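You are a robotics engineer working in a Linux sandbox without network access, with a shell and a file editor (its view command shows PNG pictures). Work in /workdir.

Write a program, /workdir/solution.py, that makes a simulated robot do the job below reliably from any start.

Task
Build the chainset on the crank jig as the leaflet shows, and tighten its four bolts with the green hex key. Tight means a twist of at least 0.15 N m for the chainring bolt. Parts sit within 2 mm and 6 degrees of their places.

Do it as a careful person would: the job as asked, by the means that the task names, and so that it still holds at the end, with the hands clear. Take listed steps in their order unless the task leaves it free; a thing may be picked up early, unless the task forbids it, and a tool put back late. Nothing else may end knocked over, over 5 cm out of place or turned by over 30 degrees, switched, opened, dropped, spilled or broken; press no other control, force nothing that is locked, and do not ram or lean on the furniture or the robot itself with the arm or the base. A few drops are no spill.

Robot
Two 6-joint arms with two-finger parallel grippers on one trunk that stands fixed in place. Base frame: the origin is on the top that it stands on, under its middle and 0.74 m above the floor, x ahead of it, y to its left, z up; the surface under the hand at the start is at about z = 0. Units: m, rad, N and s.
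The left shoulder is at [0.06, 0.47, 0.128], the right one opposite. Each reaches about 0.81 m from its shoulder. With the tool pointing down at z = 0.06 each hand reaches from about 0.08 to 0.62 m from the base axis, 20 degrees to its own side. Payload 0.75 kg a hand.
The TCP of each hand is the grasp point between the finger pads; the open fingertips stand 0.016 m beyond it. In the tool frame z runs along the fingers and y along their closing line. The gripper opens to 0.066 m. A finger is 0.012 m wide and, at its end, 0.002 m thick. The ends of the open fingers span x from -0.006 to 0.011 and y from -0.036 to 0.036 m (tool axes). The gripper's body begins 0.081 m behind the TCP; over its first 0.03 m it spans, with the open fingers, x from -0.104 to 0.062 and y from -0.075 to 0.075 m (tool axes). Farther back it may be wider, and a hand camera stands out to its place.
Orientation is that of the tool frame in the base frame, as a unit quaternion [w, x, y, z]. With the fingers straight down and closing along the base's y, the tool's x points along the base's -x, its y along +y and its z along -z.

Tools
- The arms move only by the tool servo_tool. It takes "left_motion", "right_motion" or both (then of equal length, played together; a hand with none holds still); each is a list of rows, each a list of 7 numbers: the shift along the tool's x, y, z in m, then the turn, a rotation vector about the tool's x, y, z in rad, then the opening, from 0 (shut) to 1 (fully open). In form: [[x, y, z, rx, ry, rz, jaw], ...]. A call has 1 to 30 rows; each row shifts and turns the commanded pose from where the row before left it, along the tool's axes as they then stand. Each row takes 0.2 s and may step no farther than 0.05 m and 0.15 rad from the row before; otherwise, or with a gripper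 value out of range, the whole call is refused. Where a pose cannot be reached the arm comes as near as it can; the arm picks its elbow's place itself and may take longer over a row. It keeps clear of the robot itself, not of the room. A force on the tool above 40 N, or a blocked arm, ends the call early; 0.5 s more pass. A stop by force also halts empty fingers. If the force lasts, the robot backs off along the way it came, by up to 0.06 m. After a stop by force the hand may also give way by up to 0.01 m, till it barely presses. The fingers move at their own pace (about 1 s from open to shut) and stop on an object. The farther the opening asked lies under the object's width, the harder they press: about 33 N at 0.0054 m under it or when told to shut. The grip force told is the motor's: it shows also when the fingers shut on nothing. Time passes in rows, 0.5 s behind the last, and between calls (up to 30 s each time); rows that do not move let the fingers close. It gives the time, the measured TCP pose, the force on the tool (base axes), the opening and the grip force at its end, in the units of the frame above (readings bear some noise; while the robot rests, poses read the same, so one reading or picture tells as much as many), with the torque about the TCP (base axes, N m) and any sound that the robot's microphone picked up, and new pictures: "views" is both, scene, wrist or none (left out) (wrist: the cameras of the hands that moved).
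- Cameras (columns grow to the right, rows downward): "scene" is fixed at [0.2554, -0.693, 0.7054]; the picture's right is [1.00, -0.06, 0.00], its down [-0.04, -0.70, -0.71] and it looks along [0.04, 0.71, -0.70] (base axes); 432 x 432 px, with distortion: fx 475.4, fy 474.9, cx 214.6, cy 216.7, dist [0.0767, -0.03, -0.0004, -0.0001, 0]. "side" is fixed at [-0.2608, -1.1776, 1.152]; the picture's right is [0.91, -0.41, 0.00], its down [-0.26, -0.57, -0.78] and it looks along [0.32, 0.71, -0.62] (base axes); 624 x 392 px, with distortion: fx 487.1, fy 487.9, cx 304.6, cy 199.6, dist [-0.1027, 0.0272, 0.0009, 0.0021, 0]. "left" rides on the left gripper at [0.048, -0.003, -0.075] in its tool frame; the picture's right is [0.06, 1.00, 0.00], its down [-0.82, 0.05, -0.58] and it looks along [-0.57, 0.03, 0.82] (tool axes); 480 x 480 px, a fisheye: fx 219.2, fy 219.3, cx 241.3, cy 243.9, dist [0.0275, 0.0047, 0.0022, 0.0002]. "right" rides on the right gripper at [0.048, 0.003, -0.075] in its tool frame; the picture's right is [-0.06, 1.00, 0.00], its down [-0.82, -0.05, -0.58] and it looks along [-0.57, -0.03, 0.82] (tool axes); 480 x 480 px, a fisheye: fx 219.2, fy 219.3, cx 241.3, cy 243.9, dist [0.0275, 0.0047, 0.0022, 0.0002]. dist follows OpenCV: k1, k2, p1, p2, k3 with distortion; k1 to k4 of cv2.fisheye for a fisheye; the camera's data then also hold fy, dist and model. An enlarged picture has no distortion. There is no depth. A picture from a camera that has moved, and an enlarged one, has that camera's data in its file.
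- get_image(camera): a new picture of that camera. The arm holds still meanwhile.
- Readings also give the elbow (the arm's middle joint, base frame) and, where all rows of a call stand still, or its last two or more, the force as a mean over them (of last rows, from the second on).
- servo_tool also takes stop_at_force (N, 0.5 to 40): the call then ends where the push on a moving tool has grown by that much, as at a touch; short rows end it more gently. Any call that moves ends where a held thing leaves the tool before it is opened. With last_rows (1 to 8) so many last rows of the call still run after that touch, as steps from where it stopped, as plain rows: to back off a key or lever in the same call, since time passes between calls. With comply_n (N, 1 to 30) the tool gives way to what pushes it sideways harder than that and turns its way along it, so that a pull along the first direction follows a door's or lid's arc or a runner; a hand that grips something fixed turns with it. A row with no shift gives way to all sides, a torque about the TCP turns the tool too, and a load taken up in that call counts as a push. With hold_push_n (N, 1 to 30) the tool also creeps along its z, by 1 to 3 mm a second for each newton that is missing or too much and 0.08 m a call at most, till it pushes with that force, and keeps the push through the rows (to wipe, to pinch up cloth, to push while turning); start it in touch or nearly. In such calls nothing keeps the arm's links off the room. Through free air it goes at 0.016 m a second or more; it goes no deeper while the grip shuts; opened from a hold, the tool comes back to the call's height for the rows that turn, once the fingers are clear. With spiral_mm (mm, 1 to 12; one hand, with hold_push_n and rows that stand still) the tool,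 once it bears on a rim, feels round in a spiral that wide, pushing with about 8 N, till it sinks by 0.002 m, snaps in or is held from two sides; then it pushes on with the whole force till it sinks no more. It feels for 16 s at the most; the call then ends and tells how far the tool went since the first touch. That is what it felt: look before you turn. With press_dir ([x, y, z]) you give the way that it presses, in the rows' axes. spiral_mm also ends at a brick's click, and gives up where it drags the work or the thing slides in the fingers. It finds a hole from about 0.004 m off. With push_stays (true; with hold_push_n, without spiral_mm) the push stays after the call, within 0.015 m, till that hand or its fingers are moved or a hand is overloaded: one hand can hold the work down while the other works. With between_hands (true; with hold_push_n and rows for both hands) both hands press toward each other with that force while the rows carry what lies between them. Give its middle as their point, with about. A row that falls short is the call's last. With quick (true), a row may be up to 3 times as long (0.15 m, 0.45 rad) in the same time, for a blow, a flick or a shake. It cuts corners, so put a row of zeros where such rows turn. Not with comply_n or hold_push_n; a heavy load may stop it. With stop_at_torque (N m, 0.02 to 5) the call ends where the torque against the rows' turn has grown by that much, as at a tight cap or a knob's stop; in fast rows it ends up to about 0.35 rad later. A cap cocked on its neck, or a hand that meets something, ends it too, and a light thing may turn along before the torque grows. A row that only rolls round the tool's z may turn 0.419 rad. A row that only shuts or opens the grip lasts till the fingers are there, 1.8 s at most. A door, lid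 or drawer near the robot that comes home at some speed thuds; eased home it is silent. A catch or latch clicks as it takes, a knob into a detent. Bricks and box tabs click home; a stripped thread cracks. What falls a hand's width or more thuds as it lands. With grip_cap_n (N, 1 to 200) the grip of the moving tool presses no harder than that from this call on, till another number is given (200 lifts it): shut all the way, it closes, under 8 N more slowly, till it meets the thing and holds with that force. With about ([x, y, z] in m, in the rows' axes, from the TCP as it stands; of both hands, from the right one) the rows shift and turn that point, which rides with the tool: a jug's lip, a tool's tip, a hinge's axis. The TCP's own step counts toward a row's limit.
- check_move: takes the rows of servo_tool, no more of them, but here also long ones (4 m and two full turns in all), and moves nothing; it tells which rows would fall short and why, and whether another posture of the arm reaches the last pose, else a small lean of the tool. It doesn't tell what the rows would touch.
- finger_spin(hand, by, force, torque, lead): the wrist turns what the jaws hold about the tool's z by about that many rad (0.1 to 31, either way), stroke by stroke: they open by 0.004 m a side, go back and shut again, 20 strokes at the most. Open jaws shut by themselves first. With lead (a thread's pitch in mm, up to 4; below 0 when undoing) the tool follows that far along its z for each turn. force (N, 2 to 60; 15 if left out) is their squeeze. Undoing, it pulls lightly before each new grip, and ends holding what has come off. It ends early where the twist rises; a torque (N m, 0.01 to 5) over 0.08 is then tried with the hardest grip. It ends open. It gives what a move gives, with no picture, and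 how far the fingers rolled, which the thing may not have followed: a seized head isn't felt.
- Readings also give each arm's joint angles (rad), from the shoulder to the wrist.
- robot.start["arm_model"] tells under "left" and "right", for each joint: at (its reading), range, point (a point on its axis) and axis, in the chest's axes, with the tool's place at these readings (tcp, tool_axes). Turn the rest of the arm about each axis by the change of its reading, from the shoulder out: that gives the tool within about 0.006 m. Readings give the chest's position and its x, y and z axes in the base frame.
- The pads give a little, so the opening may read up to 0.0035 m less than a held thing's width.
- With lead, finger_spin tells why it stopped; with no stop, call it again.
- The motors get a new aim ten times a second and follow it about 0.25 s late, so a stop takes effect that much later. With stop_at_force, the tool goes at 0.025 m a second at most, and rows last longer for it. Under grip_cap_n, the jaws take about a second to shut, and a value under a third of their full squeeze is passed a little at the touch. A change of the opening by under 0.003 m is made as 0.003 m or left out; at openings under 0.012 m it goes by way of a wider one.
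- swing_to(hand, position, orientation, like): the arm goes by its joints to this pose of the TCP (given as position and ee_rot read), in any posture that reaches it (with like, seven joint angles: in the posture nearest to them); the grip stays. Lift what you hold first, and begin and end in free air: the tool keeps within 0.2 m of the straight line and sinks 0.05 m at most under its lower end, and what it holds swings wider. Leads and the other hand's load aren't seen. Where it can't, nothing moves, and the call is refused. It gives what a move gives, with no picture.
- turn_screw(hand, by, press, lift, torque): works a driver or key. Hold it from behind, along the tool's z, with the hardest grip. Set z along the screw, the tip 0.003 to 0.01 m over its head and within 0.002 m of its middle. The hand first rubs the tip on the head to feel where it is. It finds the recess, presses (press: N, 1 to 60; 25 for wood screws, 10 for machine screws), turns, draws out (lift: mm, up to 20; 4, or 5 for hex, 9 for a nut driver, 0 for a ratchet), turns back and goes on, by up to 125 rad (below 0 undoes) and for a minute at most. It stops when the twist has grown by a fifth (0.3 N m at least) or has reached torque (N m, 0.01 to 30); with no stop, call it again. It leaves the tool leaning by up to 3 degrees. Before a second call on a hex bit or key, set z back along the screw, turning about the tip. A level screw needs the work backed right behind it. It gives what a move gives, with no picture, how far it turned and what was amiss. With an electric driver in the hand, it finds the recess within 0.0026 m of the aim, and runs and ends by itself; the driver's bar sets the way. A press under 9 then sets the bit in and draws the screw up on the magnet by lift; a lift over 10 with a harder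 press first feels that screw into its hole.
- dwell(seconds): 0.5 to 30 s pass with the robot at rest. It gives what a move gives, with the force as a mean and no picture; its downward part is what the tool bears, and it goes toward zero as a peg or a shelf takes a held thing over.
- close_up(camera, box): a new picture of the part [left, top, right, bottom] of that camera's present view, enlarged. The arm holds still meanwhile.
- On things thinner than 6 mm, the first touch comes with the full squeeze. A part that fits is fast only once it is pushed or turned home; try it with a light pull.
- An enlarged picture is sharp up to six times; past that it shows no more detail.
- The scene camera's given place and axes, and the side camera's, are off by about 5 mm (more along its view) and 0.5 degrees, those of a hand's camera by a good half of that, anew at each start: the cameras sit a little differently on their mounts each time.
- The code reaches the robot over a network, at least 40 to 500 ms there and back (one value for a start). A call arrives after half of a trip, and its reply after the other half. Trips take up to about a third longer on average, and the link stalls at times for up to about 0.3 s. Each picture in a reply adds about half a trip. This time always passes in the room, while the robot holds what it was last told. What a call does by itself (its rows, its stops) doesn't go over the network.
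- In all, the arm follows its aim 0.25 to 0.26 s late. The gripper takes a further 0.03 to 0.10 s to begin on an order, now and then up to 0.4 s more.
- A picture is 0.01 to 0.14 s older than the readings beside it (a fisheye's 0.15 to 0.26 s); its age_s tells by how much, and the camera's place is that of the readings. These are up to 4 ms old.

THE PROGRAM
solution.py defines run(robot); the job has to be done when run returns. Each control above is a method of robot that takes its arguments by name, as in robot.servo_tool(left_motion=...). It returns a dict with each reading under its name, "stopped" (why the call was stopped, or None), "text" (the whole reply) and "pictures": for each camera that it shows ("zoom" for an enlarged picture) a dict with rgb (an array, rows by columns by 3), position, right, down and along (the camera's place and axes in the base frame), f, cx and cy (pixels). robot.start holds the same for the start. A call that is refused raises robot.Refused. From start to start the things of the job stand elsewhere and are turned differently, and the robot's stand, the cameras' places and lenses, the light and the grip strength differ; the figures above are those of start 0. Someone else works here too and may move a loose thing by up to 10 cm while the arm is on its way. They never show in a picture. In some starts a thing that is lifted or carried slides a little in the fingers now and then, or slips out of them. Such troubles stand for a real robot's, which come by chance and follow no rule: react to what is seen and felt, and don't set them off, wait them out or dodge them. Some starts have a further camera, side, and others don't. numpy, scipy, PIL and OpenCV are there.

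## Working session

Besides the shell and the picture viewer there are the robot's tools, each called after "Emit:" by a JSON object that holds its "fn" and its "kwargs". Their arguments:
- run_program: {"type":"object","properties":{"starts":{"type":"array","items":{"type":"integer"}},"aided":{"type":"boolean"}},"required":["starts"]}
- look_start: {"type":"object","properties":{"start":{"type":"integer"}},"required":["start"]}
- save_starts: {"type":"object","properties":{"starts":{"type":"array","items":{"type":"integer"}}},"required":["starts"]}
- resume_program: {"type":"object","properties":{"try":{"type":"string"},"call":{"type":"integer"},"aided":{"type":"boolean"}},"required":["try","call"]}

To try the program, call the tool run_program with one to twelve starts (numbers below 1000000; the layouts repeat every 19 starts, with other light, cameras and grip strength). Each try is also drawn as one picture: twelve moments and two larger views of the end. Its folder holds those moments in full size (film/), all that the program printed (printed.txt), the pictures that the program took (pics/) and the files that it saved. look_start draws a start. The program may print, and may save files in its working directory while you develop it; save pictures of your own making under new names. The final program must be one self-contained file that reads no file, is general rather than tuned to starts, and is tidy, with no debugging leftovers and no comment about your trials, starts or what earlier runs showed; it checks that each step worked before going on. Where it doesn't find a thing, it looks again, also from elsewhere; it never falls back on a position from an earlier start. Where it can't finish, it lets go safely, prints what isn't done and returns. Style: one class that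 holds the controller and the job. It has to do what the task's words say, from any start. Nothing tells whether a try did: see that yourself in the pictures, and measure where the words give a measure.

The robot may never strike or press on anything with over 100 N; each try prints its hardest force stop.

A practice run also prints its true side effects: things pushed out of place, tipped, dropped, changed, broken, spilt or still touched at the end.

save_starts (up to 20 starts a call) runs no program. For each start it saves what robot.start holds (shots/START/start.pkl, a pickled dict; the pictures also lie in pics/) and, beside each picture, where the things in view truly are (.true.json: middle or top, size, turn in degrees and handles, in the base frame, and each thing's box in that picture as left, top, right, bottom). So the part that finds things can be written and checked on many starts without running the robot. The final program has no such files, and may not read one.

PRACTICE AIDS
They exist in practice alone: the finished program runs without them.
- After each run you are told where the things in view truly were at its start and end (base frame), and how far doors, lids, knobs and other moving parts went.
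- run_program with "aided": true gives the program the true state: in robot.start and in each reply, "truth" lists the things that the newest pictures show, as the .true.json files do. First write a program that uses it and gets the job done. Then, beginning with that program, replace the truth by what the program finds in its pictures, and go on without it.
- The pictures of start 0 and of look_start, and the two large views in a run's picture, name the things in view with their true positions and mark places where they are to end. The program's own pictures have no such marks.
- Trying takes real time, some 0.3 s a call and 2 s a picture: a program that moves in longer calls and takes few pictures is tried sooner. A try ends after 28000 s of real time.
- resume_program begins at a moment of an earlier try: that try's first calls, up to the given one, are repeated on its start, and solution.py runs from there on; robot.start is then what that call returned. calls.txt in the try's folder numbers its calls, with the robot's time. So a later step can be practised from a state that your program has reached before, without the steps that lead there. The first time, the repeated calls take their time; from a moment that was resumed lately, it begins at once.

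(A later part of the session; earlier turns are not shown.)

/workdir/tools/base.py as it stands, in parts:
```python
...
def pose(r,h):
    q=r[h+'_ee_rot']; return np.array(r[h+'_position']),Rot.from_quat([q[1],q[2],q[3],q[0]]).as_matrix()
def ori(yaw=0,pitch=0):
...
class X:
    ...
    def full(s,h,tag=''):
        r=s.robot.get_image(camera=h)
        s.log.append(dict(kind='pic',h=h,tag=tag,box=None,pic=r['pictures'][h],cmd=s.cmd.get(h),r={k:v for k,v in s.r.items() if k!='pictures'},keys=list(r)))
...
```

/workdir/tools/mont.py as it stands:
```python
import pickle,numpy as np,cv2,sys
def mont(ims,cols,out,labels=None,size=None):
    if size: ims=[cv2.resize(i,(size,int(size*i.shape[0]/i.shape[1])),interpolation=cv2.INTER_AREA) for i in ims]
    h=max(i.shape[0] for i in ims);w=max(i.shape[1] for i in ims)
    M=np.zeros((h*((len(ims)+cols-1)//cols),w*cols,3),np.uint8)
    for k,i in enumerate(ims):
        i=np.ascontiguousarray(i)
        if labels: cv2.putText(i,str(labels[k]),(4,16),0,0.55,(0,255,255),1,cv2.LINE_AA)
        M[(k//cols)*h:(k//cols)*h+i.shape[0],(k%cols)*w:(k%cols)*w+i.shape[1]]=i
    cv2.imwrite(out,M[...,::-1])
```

View /workdir/pics/m.png

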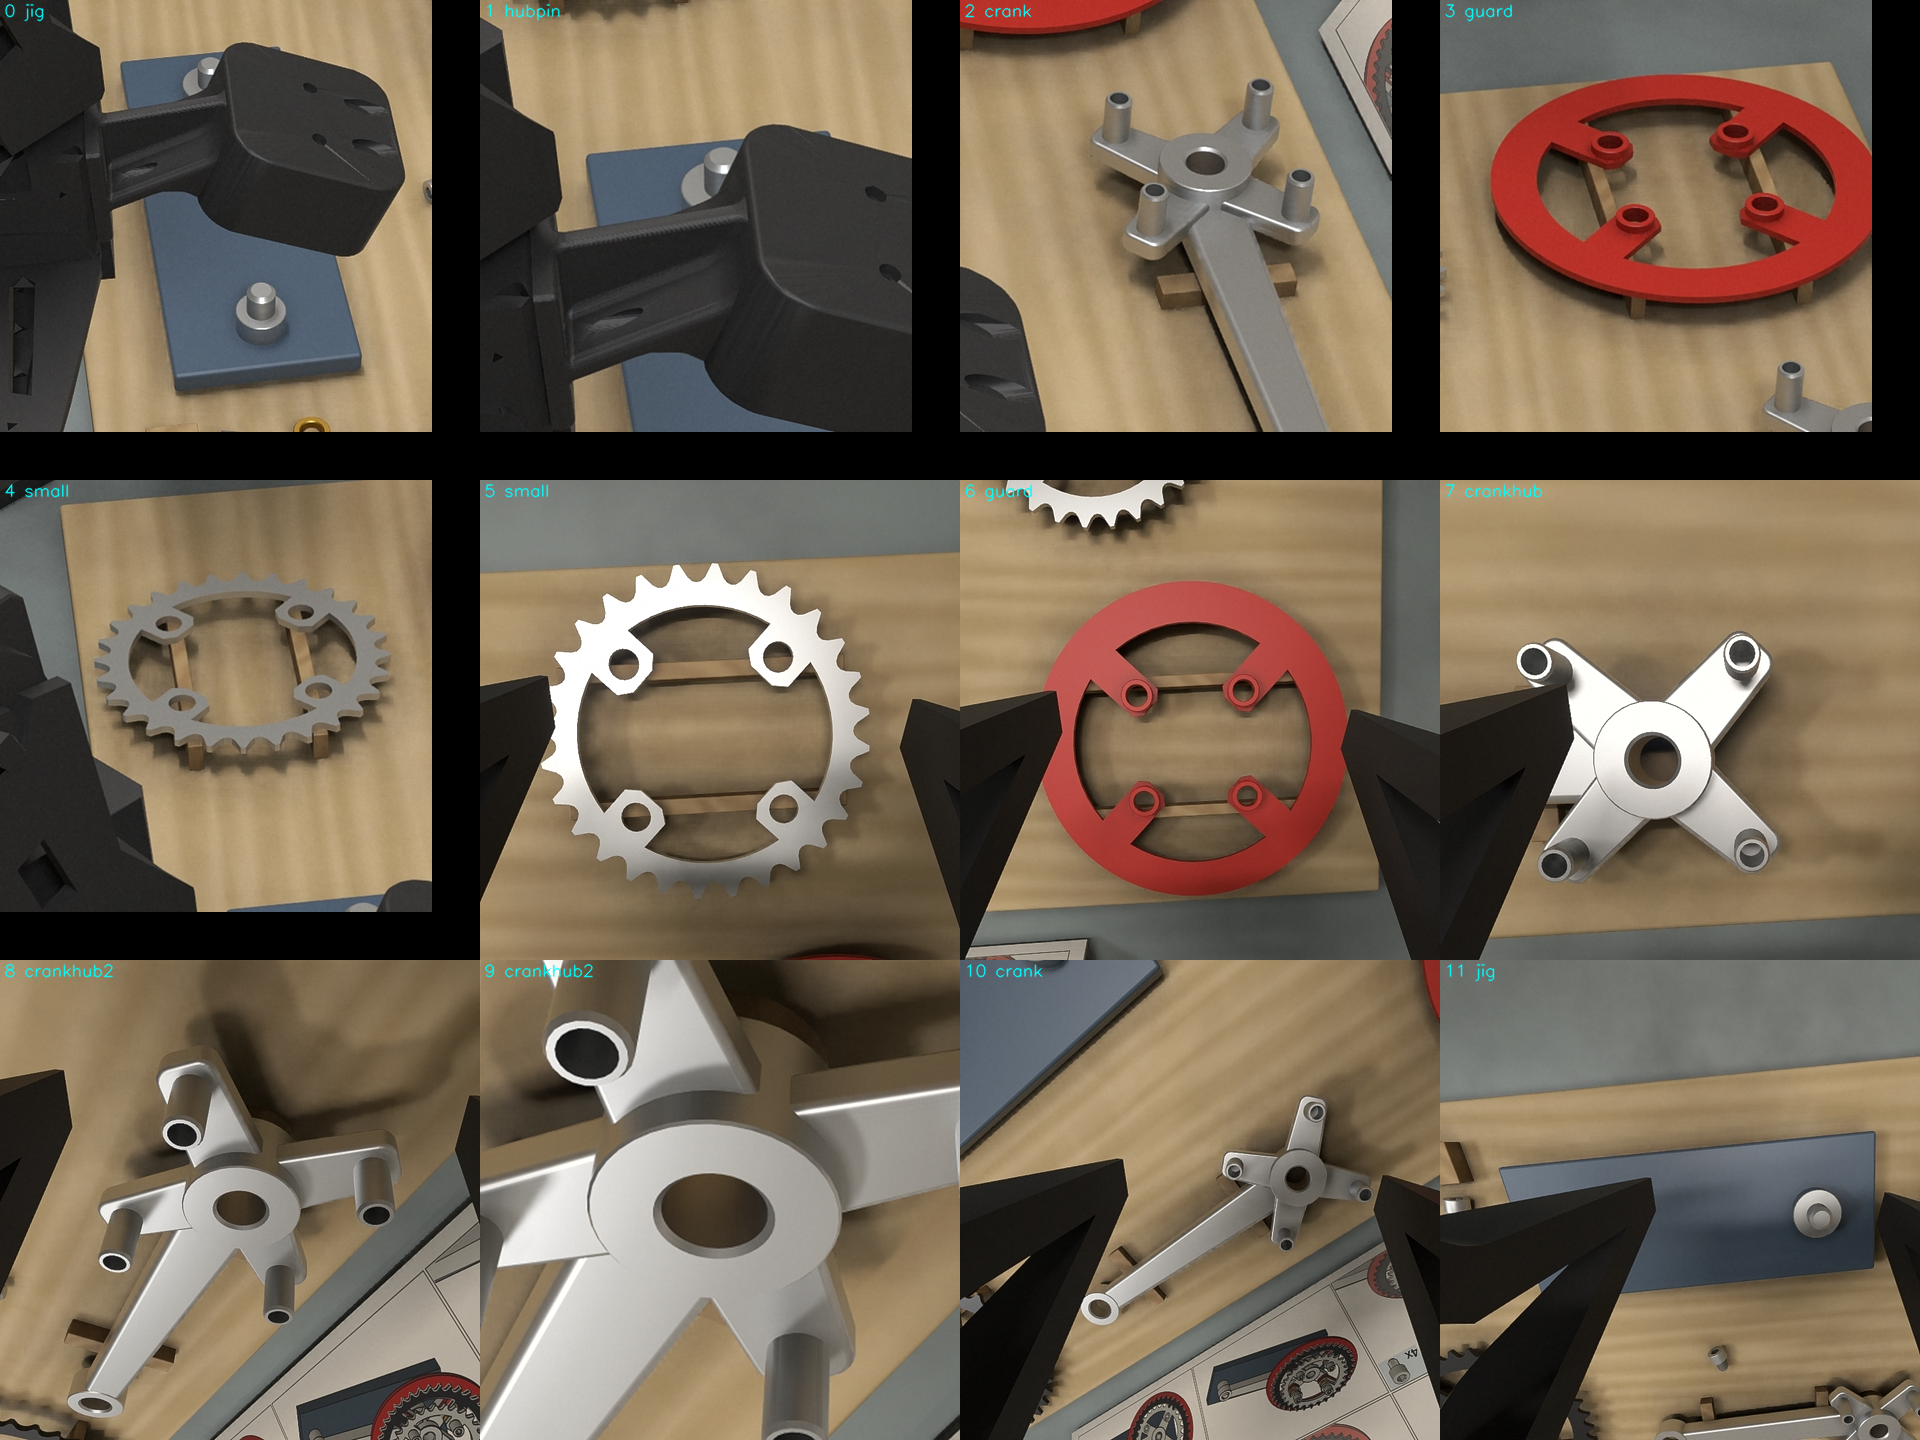

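View /workdir/pics/m2.png

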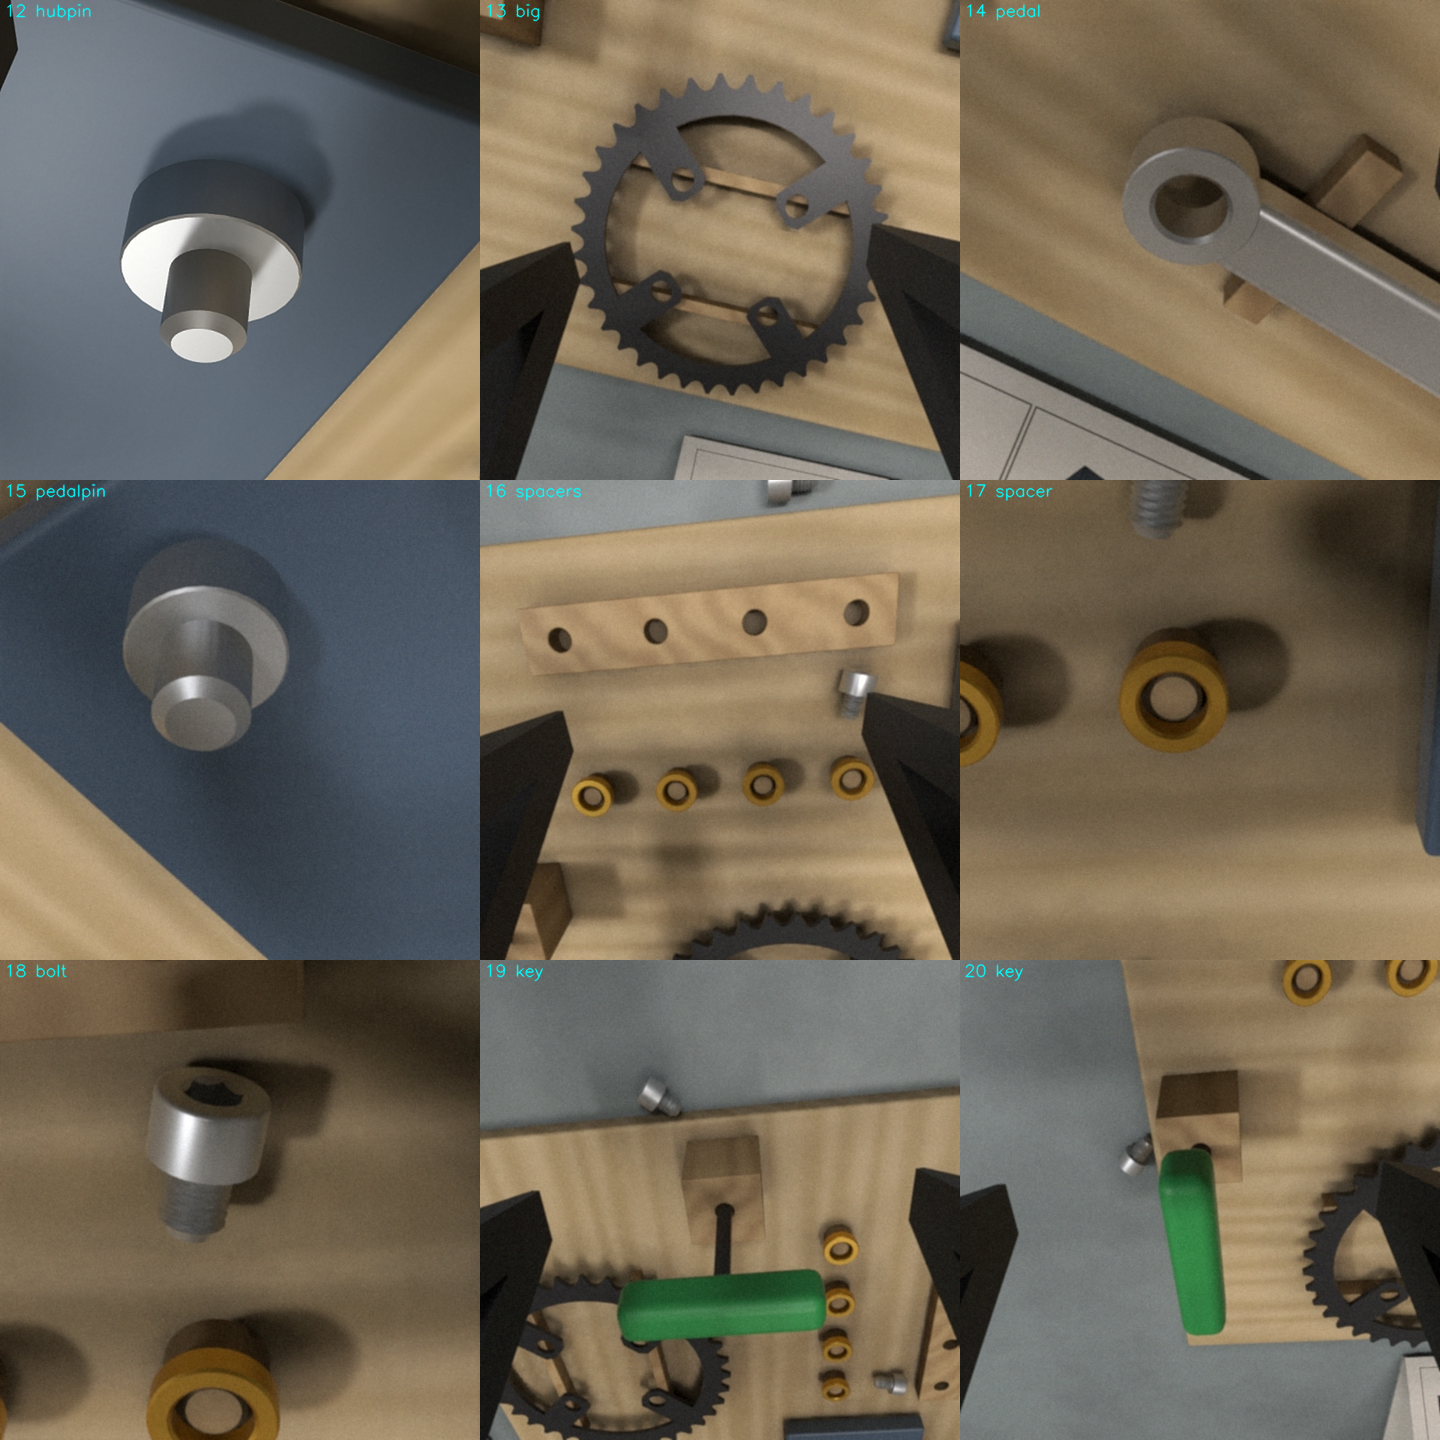

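```bash
mkdir -p /workdir/src && cd /workdir && cat > src/a_geom.py <<'E'
import itertools
from types import SimpleNamespace as Record

import cv2
import numpy as np
from scipy.linalg import block_diag
from scipy.spatial.transform import Rotation

# Lengths are in millimetres and angles in radians; a pose is a 4 x 4 matrix.
DEG = np.pi / 180
EX, EY, EZ = np.eye(3)


# ---------------------------------------------------------------- poses

def frame(shift=(0, 0, 0), turn=(0, 0, 0)):
    pose = np.eye(4)
    pose[:3, :3] = cv2.Rodrigues(np.array(turn, float))[0]
    pose[:3, 3] = shift
    return pose


def at(x=0.0, y=0.0, z=0.0, yaw=0.0):
    return frame((x, y, z), (0, 0, yaw))


def nudge(six):
    return frame(six[:3], six[3:])


def six_of(pose):
    return np.r_[pose[:3, 3], Rotation.from_matrix(pose[:3, :3]).as_rotvec()]


def inv(pose):
    back = np.eye(4)
    back[:3, :3] = pose[:3, :3].T
    back[:3, 3] = -pose[:3, :3].T @ pose[:3, 3]
    return back


def apply(pose, points):
    return np.asarray(points) @ pose[:3, :3].T + pose[:3, 3]


def norm(v, axis=-1):
    return np.linalg.norm(v, axis=axis)


def unit(v):
    return v / (norm(v)[..., None] + 1e-12)


def wrap(angle, period=2 * np.pi):
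    return (angle + period / 2) % period - period / 2


def yaw_of(pose):
    return np.arctan2(pose[1, 0], pose[0, 0])


def polar(radius, angle):
    return np.stack([radius * np.cos(angle), radius * np.sin(angle)], -1)


# ---------------------------------------------------------------- shapes

def circle(radius, centre=(0, 0), hole=False):
    outline = polar(radius, np.linspace(0, 2 * np.pi, 48, endpoint=False)) + centre
    return outline[::-1] if hole else outline


def oblong(x0, x1, y0, y1):
    return np.array([[x0, y0], [x1, y0], [x1, y1], [x0, y1]], float)


def turned(outline, angle):
    return np.asarray(outline, float) @ at(yaw=angle)[:2, :2].T


def prism(outlines, z0, z1, edges='top foot side', pitch=1.5, weight=1.0):
    """A solid between two heights; holes run clockwise. `edges` names those that pictures show."""
    corners = np.vstack(outlines)
    low, high = corners.min(0) - 0.5, corners.max(0) + 0.5
    cell = max(0.05, (high - low).max() / 1200)
    mask = np.zeros(np.ceil((high - low) / cell).astype(int)[::-1] + 1, np.uint8)
    cv2.fillPoly(mask, [np.round((o - low) / cell * 16).astype(np.int32) for o in outlines], 1, shift=4)
    return Record(outlines=outlines, low=np.r_[low, z0], high=np.r_[high, z1], cell=cell, mask=mask,
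                  edges=edges.split(), pitch=pitch, weight=weight)


def inside(solid, points):
    cells = np.rint((points[..., :2] - solid.low[:2]) / solid.cell).astype(int)
    rows, cols = solid.mask.shape
    hit = solid.mask[np.clip(cells[..., 1], 0, rows - 1), np.clip(cells[..., 0], 0, cols - 1)] > 0
    return hit & (points[..., 2] >= solid.low[2]) & (points[..., 2] <= solid.high[2])


def shape(solids):
    """A part made of prisms, with samples along its open edges: point, tangent, probe, weight."""
    rows = [np.zeros((0, 10))]
    for solid in solids:
        for outline in solid.outlines:
            steps = np.roll(outline, -1, 0) - outline
            run = np.r_[0, np.cumsum(norm(steps))]
            count = max(16, int(run[-1] / solid.pitch))
            along = (np.arange(count) + 0.5) * run[-1] / count
            k = np.searchsorted(run, along) - 1
            tangent = np.c_[unit(steps[k]), np.zeros(count)]
            flat = np.c_[outline[k], np.zeros(count)] + tangent * (along - run[k])[:, None]
            outward = np.cross(tangent, EZ) * max(0.2, 1.5 * solid.cell)
            for name, z, up in (('top', solid.high[2], 1), ('foot', solid.low[2], -1)):
                if name in solid.edges:
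                    points = flat + z * EZ
                    buried = np.any([inside(other, points + outward - 0.1 * up * EZ) for other in solids], 0)
                    probes = points + outward + 0.15 * EZ
                    rows.append(np.c_[points, tangent, probes, np.full(count, solid.weight)][~buried])
    return Record(solids=solids, samples=np.vstack(rows))


def edge_samples(part, eye):
    """The part's fixed edge samples and those of its upright contours as seen from `eye`."""
    rows = [part.samples]
    for solid in part.solids:
        if 'side' not in solid.edges:
            continue
        count = max(2, int((solid.high[2] - solid.low[2]) / solid.pitch))
        heights = solid.low[2] + (np.arange(count) + 0.5) / count * (solid.high[2] - solid.low[2])
        for outline in solid.outlines:
            steps = unit(np.roll(outline, -1, 0) - outline)
            normals = np.c_[steps[:, 1], -steps[:, 0]]
            facing = np.sum(normals * (eye[:2] - outline), 1) > 0
            for k in np.flatnonzero(facing != np.roll(facing, 1)):
                points = np.c_[np.tile(outline[k], (count, 1)), heights]
                outward = np.r_[unit(normals[k] + normals[k - 1]), 0] * max(0.25, 2 * solid.cell)
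                rows.append(np.c_[points, np.tile(EZ, (count, 1)), points + outward, np.full(count, solid.weight)])
    return np.vstack(rows)


def blocked(part, eye, points):
    """Which points the part hides from `eye`; all in the part's frame."""
    rays = points - eye
    rays[np.abs(rays) < 1e-9] = 1e-9
    hidden = np.zeros(len(points), bool)
    for solid in part.solids:
        a, b = (solid.low - eye) / rays, (solid.high - eye) / rays
        enter, leave = np.maximum(np.minimum(a, b).max(1), 0), np.minimum(np.maximum(a, b).min(1), 1)
        k = np.flatnonzero((enter < leave) & ~hidden)
        if len(k):
            t = enter[k, None] + (leave - enter)[k, None] * np.linspace(0.01, 0.99, 14)
            hidden[k] = inside(solid, eye + t[..., None] * rays[k, None]).any(1)
    return hidden


E
cat > src/c_vision.py <<'E'
# ---------------------------------------------------------------- pictures

def view_of(picture):
    """A picture with its lens, the place that it is read to have, and its colour gradients."""
    pose = np.eye(4)
    axes = np.stack([picture[k] for k in ('right', 'down', 'along')], 1)
    pose[:3, :3] = Rotation.from_matrix(axes).as_matrix()
    pose[:3, 3] = np.array(picture['position']) * 1000
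    rgb = np.asarray(picture['rgb'])
    smooth = cv2.GaussianBlur(rgb.astype(np.float32), (0, 0), 1.0)
    tone = np.log(smooth + 0.25 * np.percentile(smooth, 75) + 8).astype(np.float32)
    slopes = [cv2.Scharr(tone, cv2.CV_32F, *order, scale=1 / 32) for order in ((1, 0), (0, 1))]
    grain = np.percentile(np.sqrt((slopes[0] ** 2 + slopes[1] ** 2).mean(2)), 35)
    return Record(rgb=rgb, read=pose, slopes=slopes, faint=0.006 + 2.0 * grain,
                  size=np.array(rgb.shape[1::-1]), centre=np.array([picture['cx'], picture['cy']]),
                  f=np.array([picture['f'], picture.get('fy', picture['f'])]),
                  lens=picture.get('model'), dist=picture.get('dist'))


def project(view, points):
    """Pixels of points given in the camera's frame."""
    if view.lens == 'fisheye':
        off = norm(points[..., :2]) + 1e-9
        angle = np.arctan2(off, points[..., 2])
        bent = angle * np.polyval([*view.dist[3::-1], 1], angle ** 2)
        return view.centre + view.f * points[..., :2] * (bent / off)[..., None]
    flat = points[..., :2] / np.maximum(points[..., 2:], 1e-3)
    if view.lens == 'radial':
        r2 = np.minimum(np.sum(flat ** 2, -1, keepdims=True), 1.0)
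        flat = flat * (1 + view.dist[0] * r2 + view.dist[1] * r2 ** 2)
    return view.centre + view.f * flat


def in_picture(view, points, margin=3):
    pixels = project(view, points)
    ahead = points[..., 2] > (0.45 if view.lens == 'fisheye' else 0.1) * norm(points)
    return ahead & np.all((pixels > margin) & (pixels < view.size - 1 - margin), -1)


def lookup(image, pixels):
    maps = np.asarray(pixels, np.float32)
    return cv2.remap(image, maps[..., 0], maps[..., 1], cv2.INTER_LINEAR, borderMode=cv2.BORDER_CONSTANT)


def seen_edges(view, parts, poses, wanted):
    """Visible edge samples of the wanted parts; `poses` place all parts in the camera's frame."""
    rows, owners = [], []
    for k in wanted:
        samples = edge_samples(parts[k], inv(poses[k])[:3, 3])
        samples = samples[in_picture(view, apply(poses[k], samples[:, :3]))]
        for part, pose in zip(parts, poses):
            back = inv(pose)
            samples = samples[~blocked(part, back[:3, 3], apply(back @ poses[k], samples[:, 6:9]))]
        rows.append(samples)
        owners.append(np.full(len(samples), k))
    return np.vstack(rows), np.concatenate(owners)


def edge_pixels(view, samples, owners, place, x):
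    """Pixels and normals of edge samples, and the pixels' derivatives by the unknowns `x`."""
    def spots(poses, columns):
        stack = np.array(poses)[owners]
        return project(view, np.einsum('nij,nj->ni', stack[:, :3, :3], columns) + stack[:, :3, 3])

    poses = place(x)
    pixels = spots(poses, samples[:, :3])
    tangents = unit(spots(poses, samples[:, :3] + 0.01 * samples[:, 3:6]) - pixels)
    slopes = [(spots(place(x + 1e-3 * step), samples[:, :3]) - pixels) / 1e-3 for step in np.eye(len(x))]
    return pixels, np.c_[tangents[:, 1], -tangents[:, 0]], np.stack(slopes, -1)


def edge_peaks(view, pixels, normals, reach):
    """Offsets along each normal at which the picture has an edge, and how clear each is (0 to 1)."""
    steps = np.arange(-reach - 1, reach + 2)
    tangents = np.c_[-normals[:, 1], normals[:, 0]]
    line = pixels[:, None] + steps[None, :, None] * normals[:, None]
    gx, gy = (sum(lookup(slope, line + side * tangents[:, None]) for side in (-1.2, 0, 1.2)) / 3
              for slope in view.slopes)
    across, along = (np.sqrt(((gx * v[:, :1, None] + gy * v[:, 1:, None]) ** 2).mean(2)) for v in (normals, tangents))
    before, here, after = across[:, :-2], across[:, 1:-1], across[:, 2:]
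    offsets = steps[1:-1] + np.clip(0.5 * (after - before) / np.maximum(2 * here - before - after, 1e-9), -0.5, 0.5)
    clear = here ** 2 / (here ** 2 + view.faint ** 2 + 6 * along[:, 1:-1] ** 2)
    return offsets, np.where((here >= before) & (here > after), clear ** 2, 0)


def rough_fits(view, pixels, normals, slopes, weights, count):
    """Best few values of the unknowns (unit normal priors) by a coarse-to-fine search."""
    pick = np.linspace(0, len(pixels) - 1, min(len(pixels), 260)).astype(int)
    pixels, normals, slopes, weights = pixels[pick], normals[pick], slopes[pick], weights[pick]
    _, spread, modes = np.linalg.svd(slopes.reshape(-1, slopes.shape[2]) / np.sqrt(len(pick)), full_matrices=False)
    moves = slopes @ modes.T
    gx, gy = view.slopes
    xx, yy, xy = (gx * gx).mean(2), (gy * gy).mean(2), (gx * gy).mean(2)
    field = np.dstack([xx - yy, 2 * xy]) / (xx + yy + 4 * view.faint ** 2)[..., None]
    doubled = np.c_[normals[:, 0] ** 2 - normals[:, 1] ** 2, 2 * normals[:, 0] * normals[:, 1]]
    doubled *= (weights / weights.sum())[:, None]
    step = 2.0
    while np.prod(2 * np.floor(3 * spread / step) + 1) > 6000:
        step *= 1.25
    spans = [np.arange(-n, n + 1) * step / s for s, n in zip(spread + 1e-9, np.floor(3 * spread / step))]
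    tries = np.array(list(itertools.product(*spans)))
    while True:
        tries = tries[norm(tries) < 4.5]
        blurred = cv2.GaussianBlur(field.astype(np.float32), (0, 0), 0.5 * step)
        spots = pixels + np.einsum('nij,tj->tni', moves, tries, optimize=True)
        scores = np.einsum('tni,ni->t', lookup(blurred, spots), doubled)
        order = np.argsort(-scores * np.exp(-0.012 * np.sum(tries ** 2, 1)))[:400]
        best = []
        for k in order:
            if len(best) < 14 and all(norm((tries[k] - b) * spread) > 1.2 * step for b in best):
                best.append(tries[k])
        if step <= 2.0:
            return [b @ modes for b in best[:count]]
        step = max(step / 1.8, 2.0)
        spans = [[-step / s, 0, step / s] if 3 * s > step and k < 5 else [0] for k, s in enumerate(spread)]
        tries = (np.array(best)[:, None] + np.array(list(itertools.product(*spans)))).reshape(-1, len(spread))


def polish(view, pixels, normals, slopes, weights, x, start, widths):
    """Draws edge samples, linearised at `x`, to the picture's edges from the guess `start`."""
    rows = np.einsum('ni,nij->nj', normals, slopes)
    offsets, clear = edge_peaks(view, pixels + slopes @ (start - x), normals, int(2.5 * widths[0]) + 2)
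    offsets = offsets + (rows @ (start - x))[:, None]
    share = weights / (1 + weights.sum() / 120)
    guess = start
    for width in widths:
        near = clear * np.exp(-0.5 * ((offsets - (rows @ (guess - x))[:, None]) / width) ** 2)
        total = near.sum(1)
        aim = (near * offsets).sum(1) / (total + 1e-12)
        trust = share * total / (total + 0.15) / (0.35 * width + 0.25) ** 2
        information = rows.T @ (rows * trust[:, None]) + np.eye(len(x))
        guess = np.linalg.solve(information, rows.T @ (trust * (aim + rows @ x)))
    near = clear * np.exp(-0.5 * ((offsets - (rows @ (guess - x))[:, None]) / 1.2) ** 2)
    return guess, information, near.max(1)


def fit(view, parts, place, unknowns, wanted, start=None):
    """Fits the wanted parts' edges to a picture.

    `place(x)` gives the poses of all parts in the camera's frame; x has a unit normal prior.
    Without `start` the whole prior is searched. The result holds x, its covariance and,
    for each wanted part, the number of samples in view and the share of them that lie on edges.
    """
    x = np.zeros(unknowns) if start is None else start
    result = Record(x=x, cov=np.eye(unknowns), score=0.0, scores=dict.fromkeys(wanted, 0.0),
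                    counts=dict.fromkeys(wanted, 0))
    for stage, widths in enumerate(((3, 2.5, 2, 1.6, 1.3), (2, 1.6, 1.3, 1, 1), (1.2, 1, 0.8, 0.8, 0.8))):
        samples, owners = seen_edges(view, parts, place(x), wanted)
        if len(samples) < 12:
            return result
        edges = (*edge_pixels(view, samples, owners, place, x), samples[:, 9])
        starts = rough_fits(view, *edges, 6) if stage == 0 and start is None else [x]
        if len(starts) > 1:
            trials = [polish(view, *edge_pixels(view, samples, owners, place, s), edges[3], s, s, widths) for s in starts]
        else:
            trials = [polish(view, *edges, x, starts[0], widths)]
        x, information, hits = max(trials, key=lambda t: (t[2] @ edges[3]) * np.exp(-0.004 * t[0] @ t[0]))
    result.x, result.cov, result.score = x, np.linalg.inv(information), np.average(hits, weights=edges[3])
    for k in np.unique(owners):
        result.scores[k] = np.average(hits[owners == k], weights=edges[3][owners == k])
        result.counts[k] = int(np.sum(owners == k))
    return result


E
cat > tools/models0.py <<'E'
P0=dict(jx=115,jy=45,jz=10,hx=-82.5,px=82.5,hr1=14,pr1=11.5,sz=24,pinr=6,pinz=40,pinc=1.5,
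 bc=38.2,por=5,pir=3.3,pch=.7,pz=33,hubr=15,hubz=18,hor=6.5,hch=.8,spz0=10,spz=17,spw=7.5,spl=45,pedr=12,pedz=16,armw0=12,armw1=9,armz=12,L=165,
 gro=81,gri=62,gz=4,gtw=11,gtw2=7.5,gt0=29,gt1=32,gbr=7.5,gbz=7,ghr=5.4,
 sro=58.5,srr=52,sri=45.5,stw=9,stw2=4.5,st0=29,st1=33,shr=5.4,sz3=3,sph=0.,
 bro=74.5,brr=68,bri=59,btw=10,btw2=4.5,bt0=29,bt1=33,bhr=5.4,bph=0.,
 spo=8.5,spi=5.4,sph5=5)
A4=np.radians([45,135,225,315])
def jig(p):
    S=[prism([oblong(-p['jx'],p['jx'],-p['jy'],p['jy'])],0,p['jz'],pitch=4)]
    for x,r in((p['hx'],p['hr1']),(p['px'],p['pr1'])):
        c=(x,0)
        S+=[prism([circle(r,c)],p['jz'],p['sz']),prism([circle(p['pinr'],c)],p['sz'],p['pinz']-p['pinc'],pitch=1),prism([circle(p['pinr']-p['pinc'],c)],p['pinz']-p['pinc'],p['pinz'],'top',pitch=1)]
    return shape(S)
def crank(p):
    S=[prism([circle(p['hubr']),circle(p['hor'],hole=True)],0,p['hubz']),prism([circle(p['pedr'],(p['L'],0)),circle(p['hor'],(p['L'],0),True)],0,p['pedz']),
       prism([np.array([[10,-p['armw0']],[p['L']-8,-p['armw1']],[p['L']-8,p['armw1']],[10,p['armw0']]])],0,p['armz'],pitch=3)]
    for a in A4:
        c=polar(p['bc'],a)
        S+=[prism([turned(oblong(10,p['spl'],-p['spw'],p['spw']),a)],p['spz0'],p['spz'],'top foot'),
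            prism([circle(p['por'],c)],p['spz'],p['pz']-p['pch'],pitch=1),prism([circle(p['por']-p['pch'],c),circle(p['pir'],c,True)],p['pz']-p['pch'],p['pz'],'top',pitch=.8)]
    return shape(S)
def tabs(p,k,r1,z):
    w,w2,t0,t1=(p[k+n] for n in('tw','tw2','t0','t1'))
    return [prism([turned([[t0,-w2],[t1,-w],[r1,-w],[r1,w],[t1,w],[t0,w2]],a),circle(p[k+'hr'],polar(p['bc'],a),True)],0,z,'top foot',pitch=1) for a in A4]
def guard(p):
    S=[prism([circle(p['gro']),circle(p['gri'],hole=True)],0,p['gz'],'top foot',pitch=3)]+tabs(p,'g',p['gri']+3,p['gz'])
    S+=[prism([circle(p['gbr'],polar(p['bc'],a)),circle(p['ghr'],polar(p['bc'],a),True)],p['gz'],p['gbz'],'top',pitch=1) for a in A4]
    return shape(S)
def sprocket(p,k,n):
    u=np.array([-.5,-.36,-.26,-.08,.08,.26,.36]); h=np.array([0,.1,.35,1,1,.35,.1])
    ang=((np.arange(n)[:,None]+u)*2*np.pi/n+p[k+'ph']).ravel(); r=np.tile(p[k+'rr']+h*(p[k+'ro']-p[k+'rr']),n)
    return shape([prism([polar(r,ang),circle(p[k+'ri'],hole=True)],0,3,'top foot',pitch=2)]+tabs(p,k,p[k+'ri']+2,3))
E
cat > tools/dev.py <<'E'
import sys,pickle,time,os
sys.path.insert(0,'/workdir/tools')
from mont import mont
for f in ('a_geom','b_parts','c_vision','d_arm'):
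    if os.path.exists(f'/workdir/src/{f}.py'): exec(compile(open(f'/workdir/src/{f}.py').read(),f,'exec'))
np.set_printoptions(precision=2,suppress=True,linewidth=200)
def overlay(view,parts,poses,wanted=None,scale=2,color=(0,255,0)):
    s,o=seen_edges(view,parts,poses,range(len(parts)) if wanted is None else wanted)
    im=cv2.resize(view.rgb,None,fx=scale,fy=scale,interpolation=cv2.INTER_CUBIC)
    if len(s):
        st=np.array(poses)[o]; px=project(view,np.einsum('nij,nj->ni',st[:,:3,:3],s[:,:3])+st[:,:3,3])
        for u in (px+.5)*scale-.5: cv2.circle(im,tuple(np.rint(u*16).astype(int)),10*scale//2+4,color,-1,cv2.LINE_AA,4)
    return im
E
cat > tools/t1.py <<'E'
exec(open('/workdir/tools/dev.py').read()); exec(open('/workdir/tools/models0.py').read())
L=pickle.load(open('/workdir/runs/004_start0/log.pkl','rb'))
P=[l for l in L if l['kind']=='pic' and l['box']]
B=at(359,36,0,-84*DEG); p=P0
M=dict(jig=(jig(p),at(40,-75,12)),crank=(crank(p),at(-75,100,20)),guard=(guard(p),at(-265,70,24)),small=(sprocket(p,'s',28),at(-225,-95,24)),big=(sprocket(p,'b',36),at(225,75,24)))
ims=[]
for i,n in [(0,'jig'),(2,'crank'),(3,'guard'),(4,'small'),(5,'small'),(6,'guard'),(7,'crank'),(8,'crank'),(10,'crank'),(11,'jig'),(12,'jig'),(13,'big')]:
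    v=view_of(P[i]['pic']); part,T=M[n]; sd=np.r_[[5,5,5],[.01]*3] if i<5 else np.r_[[4,4,4],[.035]*3]
    place=lambda x:[inv(v.read@nudge(x*sd))@B@T]
    t=time.time(); r=fit(v,[part],place,6,[0]); print(i,n,'%.2f'%r.score,r.counts,r.x*sd*np.r_[1,1,1,[57.3]*3],'%.2fs'%(time.time()-t),'faint %.3f'%v.faint)
    ims.append(overlay(v,[part],place(r.x)))
mont(ims,4,'/workdir/pics/m.png',size=500)
E
python3 tools/t1.py
```

```text
0 jig 0.31 {0: 653} [ 1.93 -7.36  4.47 -1.06 -0.61  0.08] 0.12s faint 0.015
2 crank 0.33 {0: 1009} [ 0.18  3.39  2.61 -0.72 -0.42 -0.79] 0.10s faint 0.014
3 guard 0.42 {0: 1219} [-9.67  1.72  1.03 -0.74 -0.07 -0.07] 0.09s faint 0.014
4 small 0.36 {0: 987} [-0.83  3.61  4.15 -0.68 -0.33 -0.58] 0.08s faint 0.015
5 small 0.45 {0: 1014} [ 1.83  5.17 -1.13  1.19  1.38  0.44] 0.09s faint 0.013
6 guard 0.47 {0: 1385} [ 2.97  3.71 -2.72  1.41  0.5   0.2 ] 0.10s faint 0.014
7 crank 0.48 {0: 964} [8.59 2.17 4.35 2.72 1.36 0.56] 0.12s faint 0.012
8 crank 0.34 {0: 1165} [ 3.69 -0.13 -1.72  0.96 -0.6  -1.02] 0.14s faint 0.013
10 crank 0.40 {0: 1185} [ 3.02 -4.7   0.58  1.95  1.4   0.14] 0.11s faint 0.015
11 jig 0.43 {0: 630} [12.97 10.15  2.95  2.26  1.25  0.84] 0.10s faint 0.013
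12 jig 0.38 {0: 252} [ 2.8  -2.84  2.    2.05  1.57  0.64] 0.09s faint 0.010
13 big 0.29 {0: 1354} [ 2.63 -2.57 -1.07 -2.13 -1.05 -2.39] 0.11s faint 0.019
```

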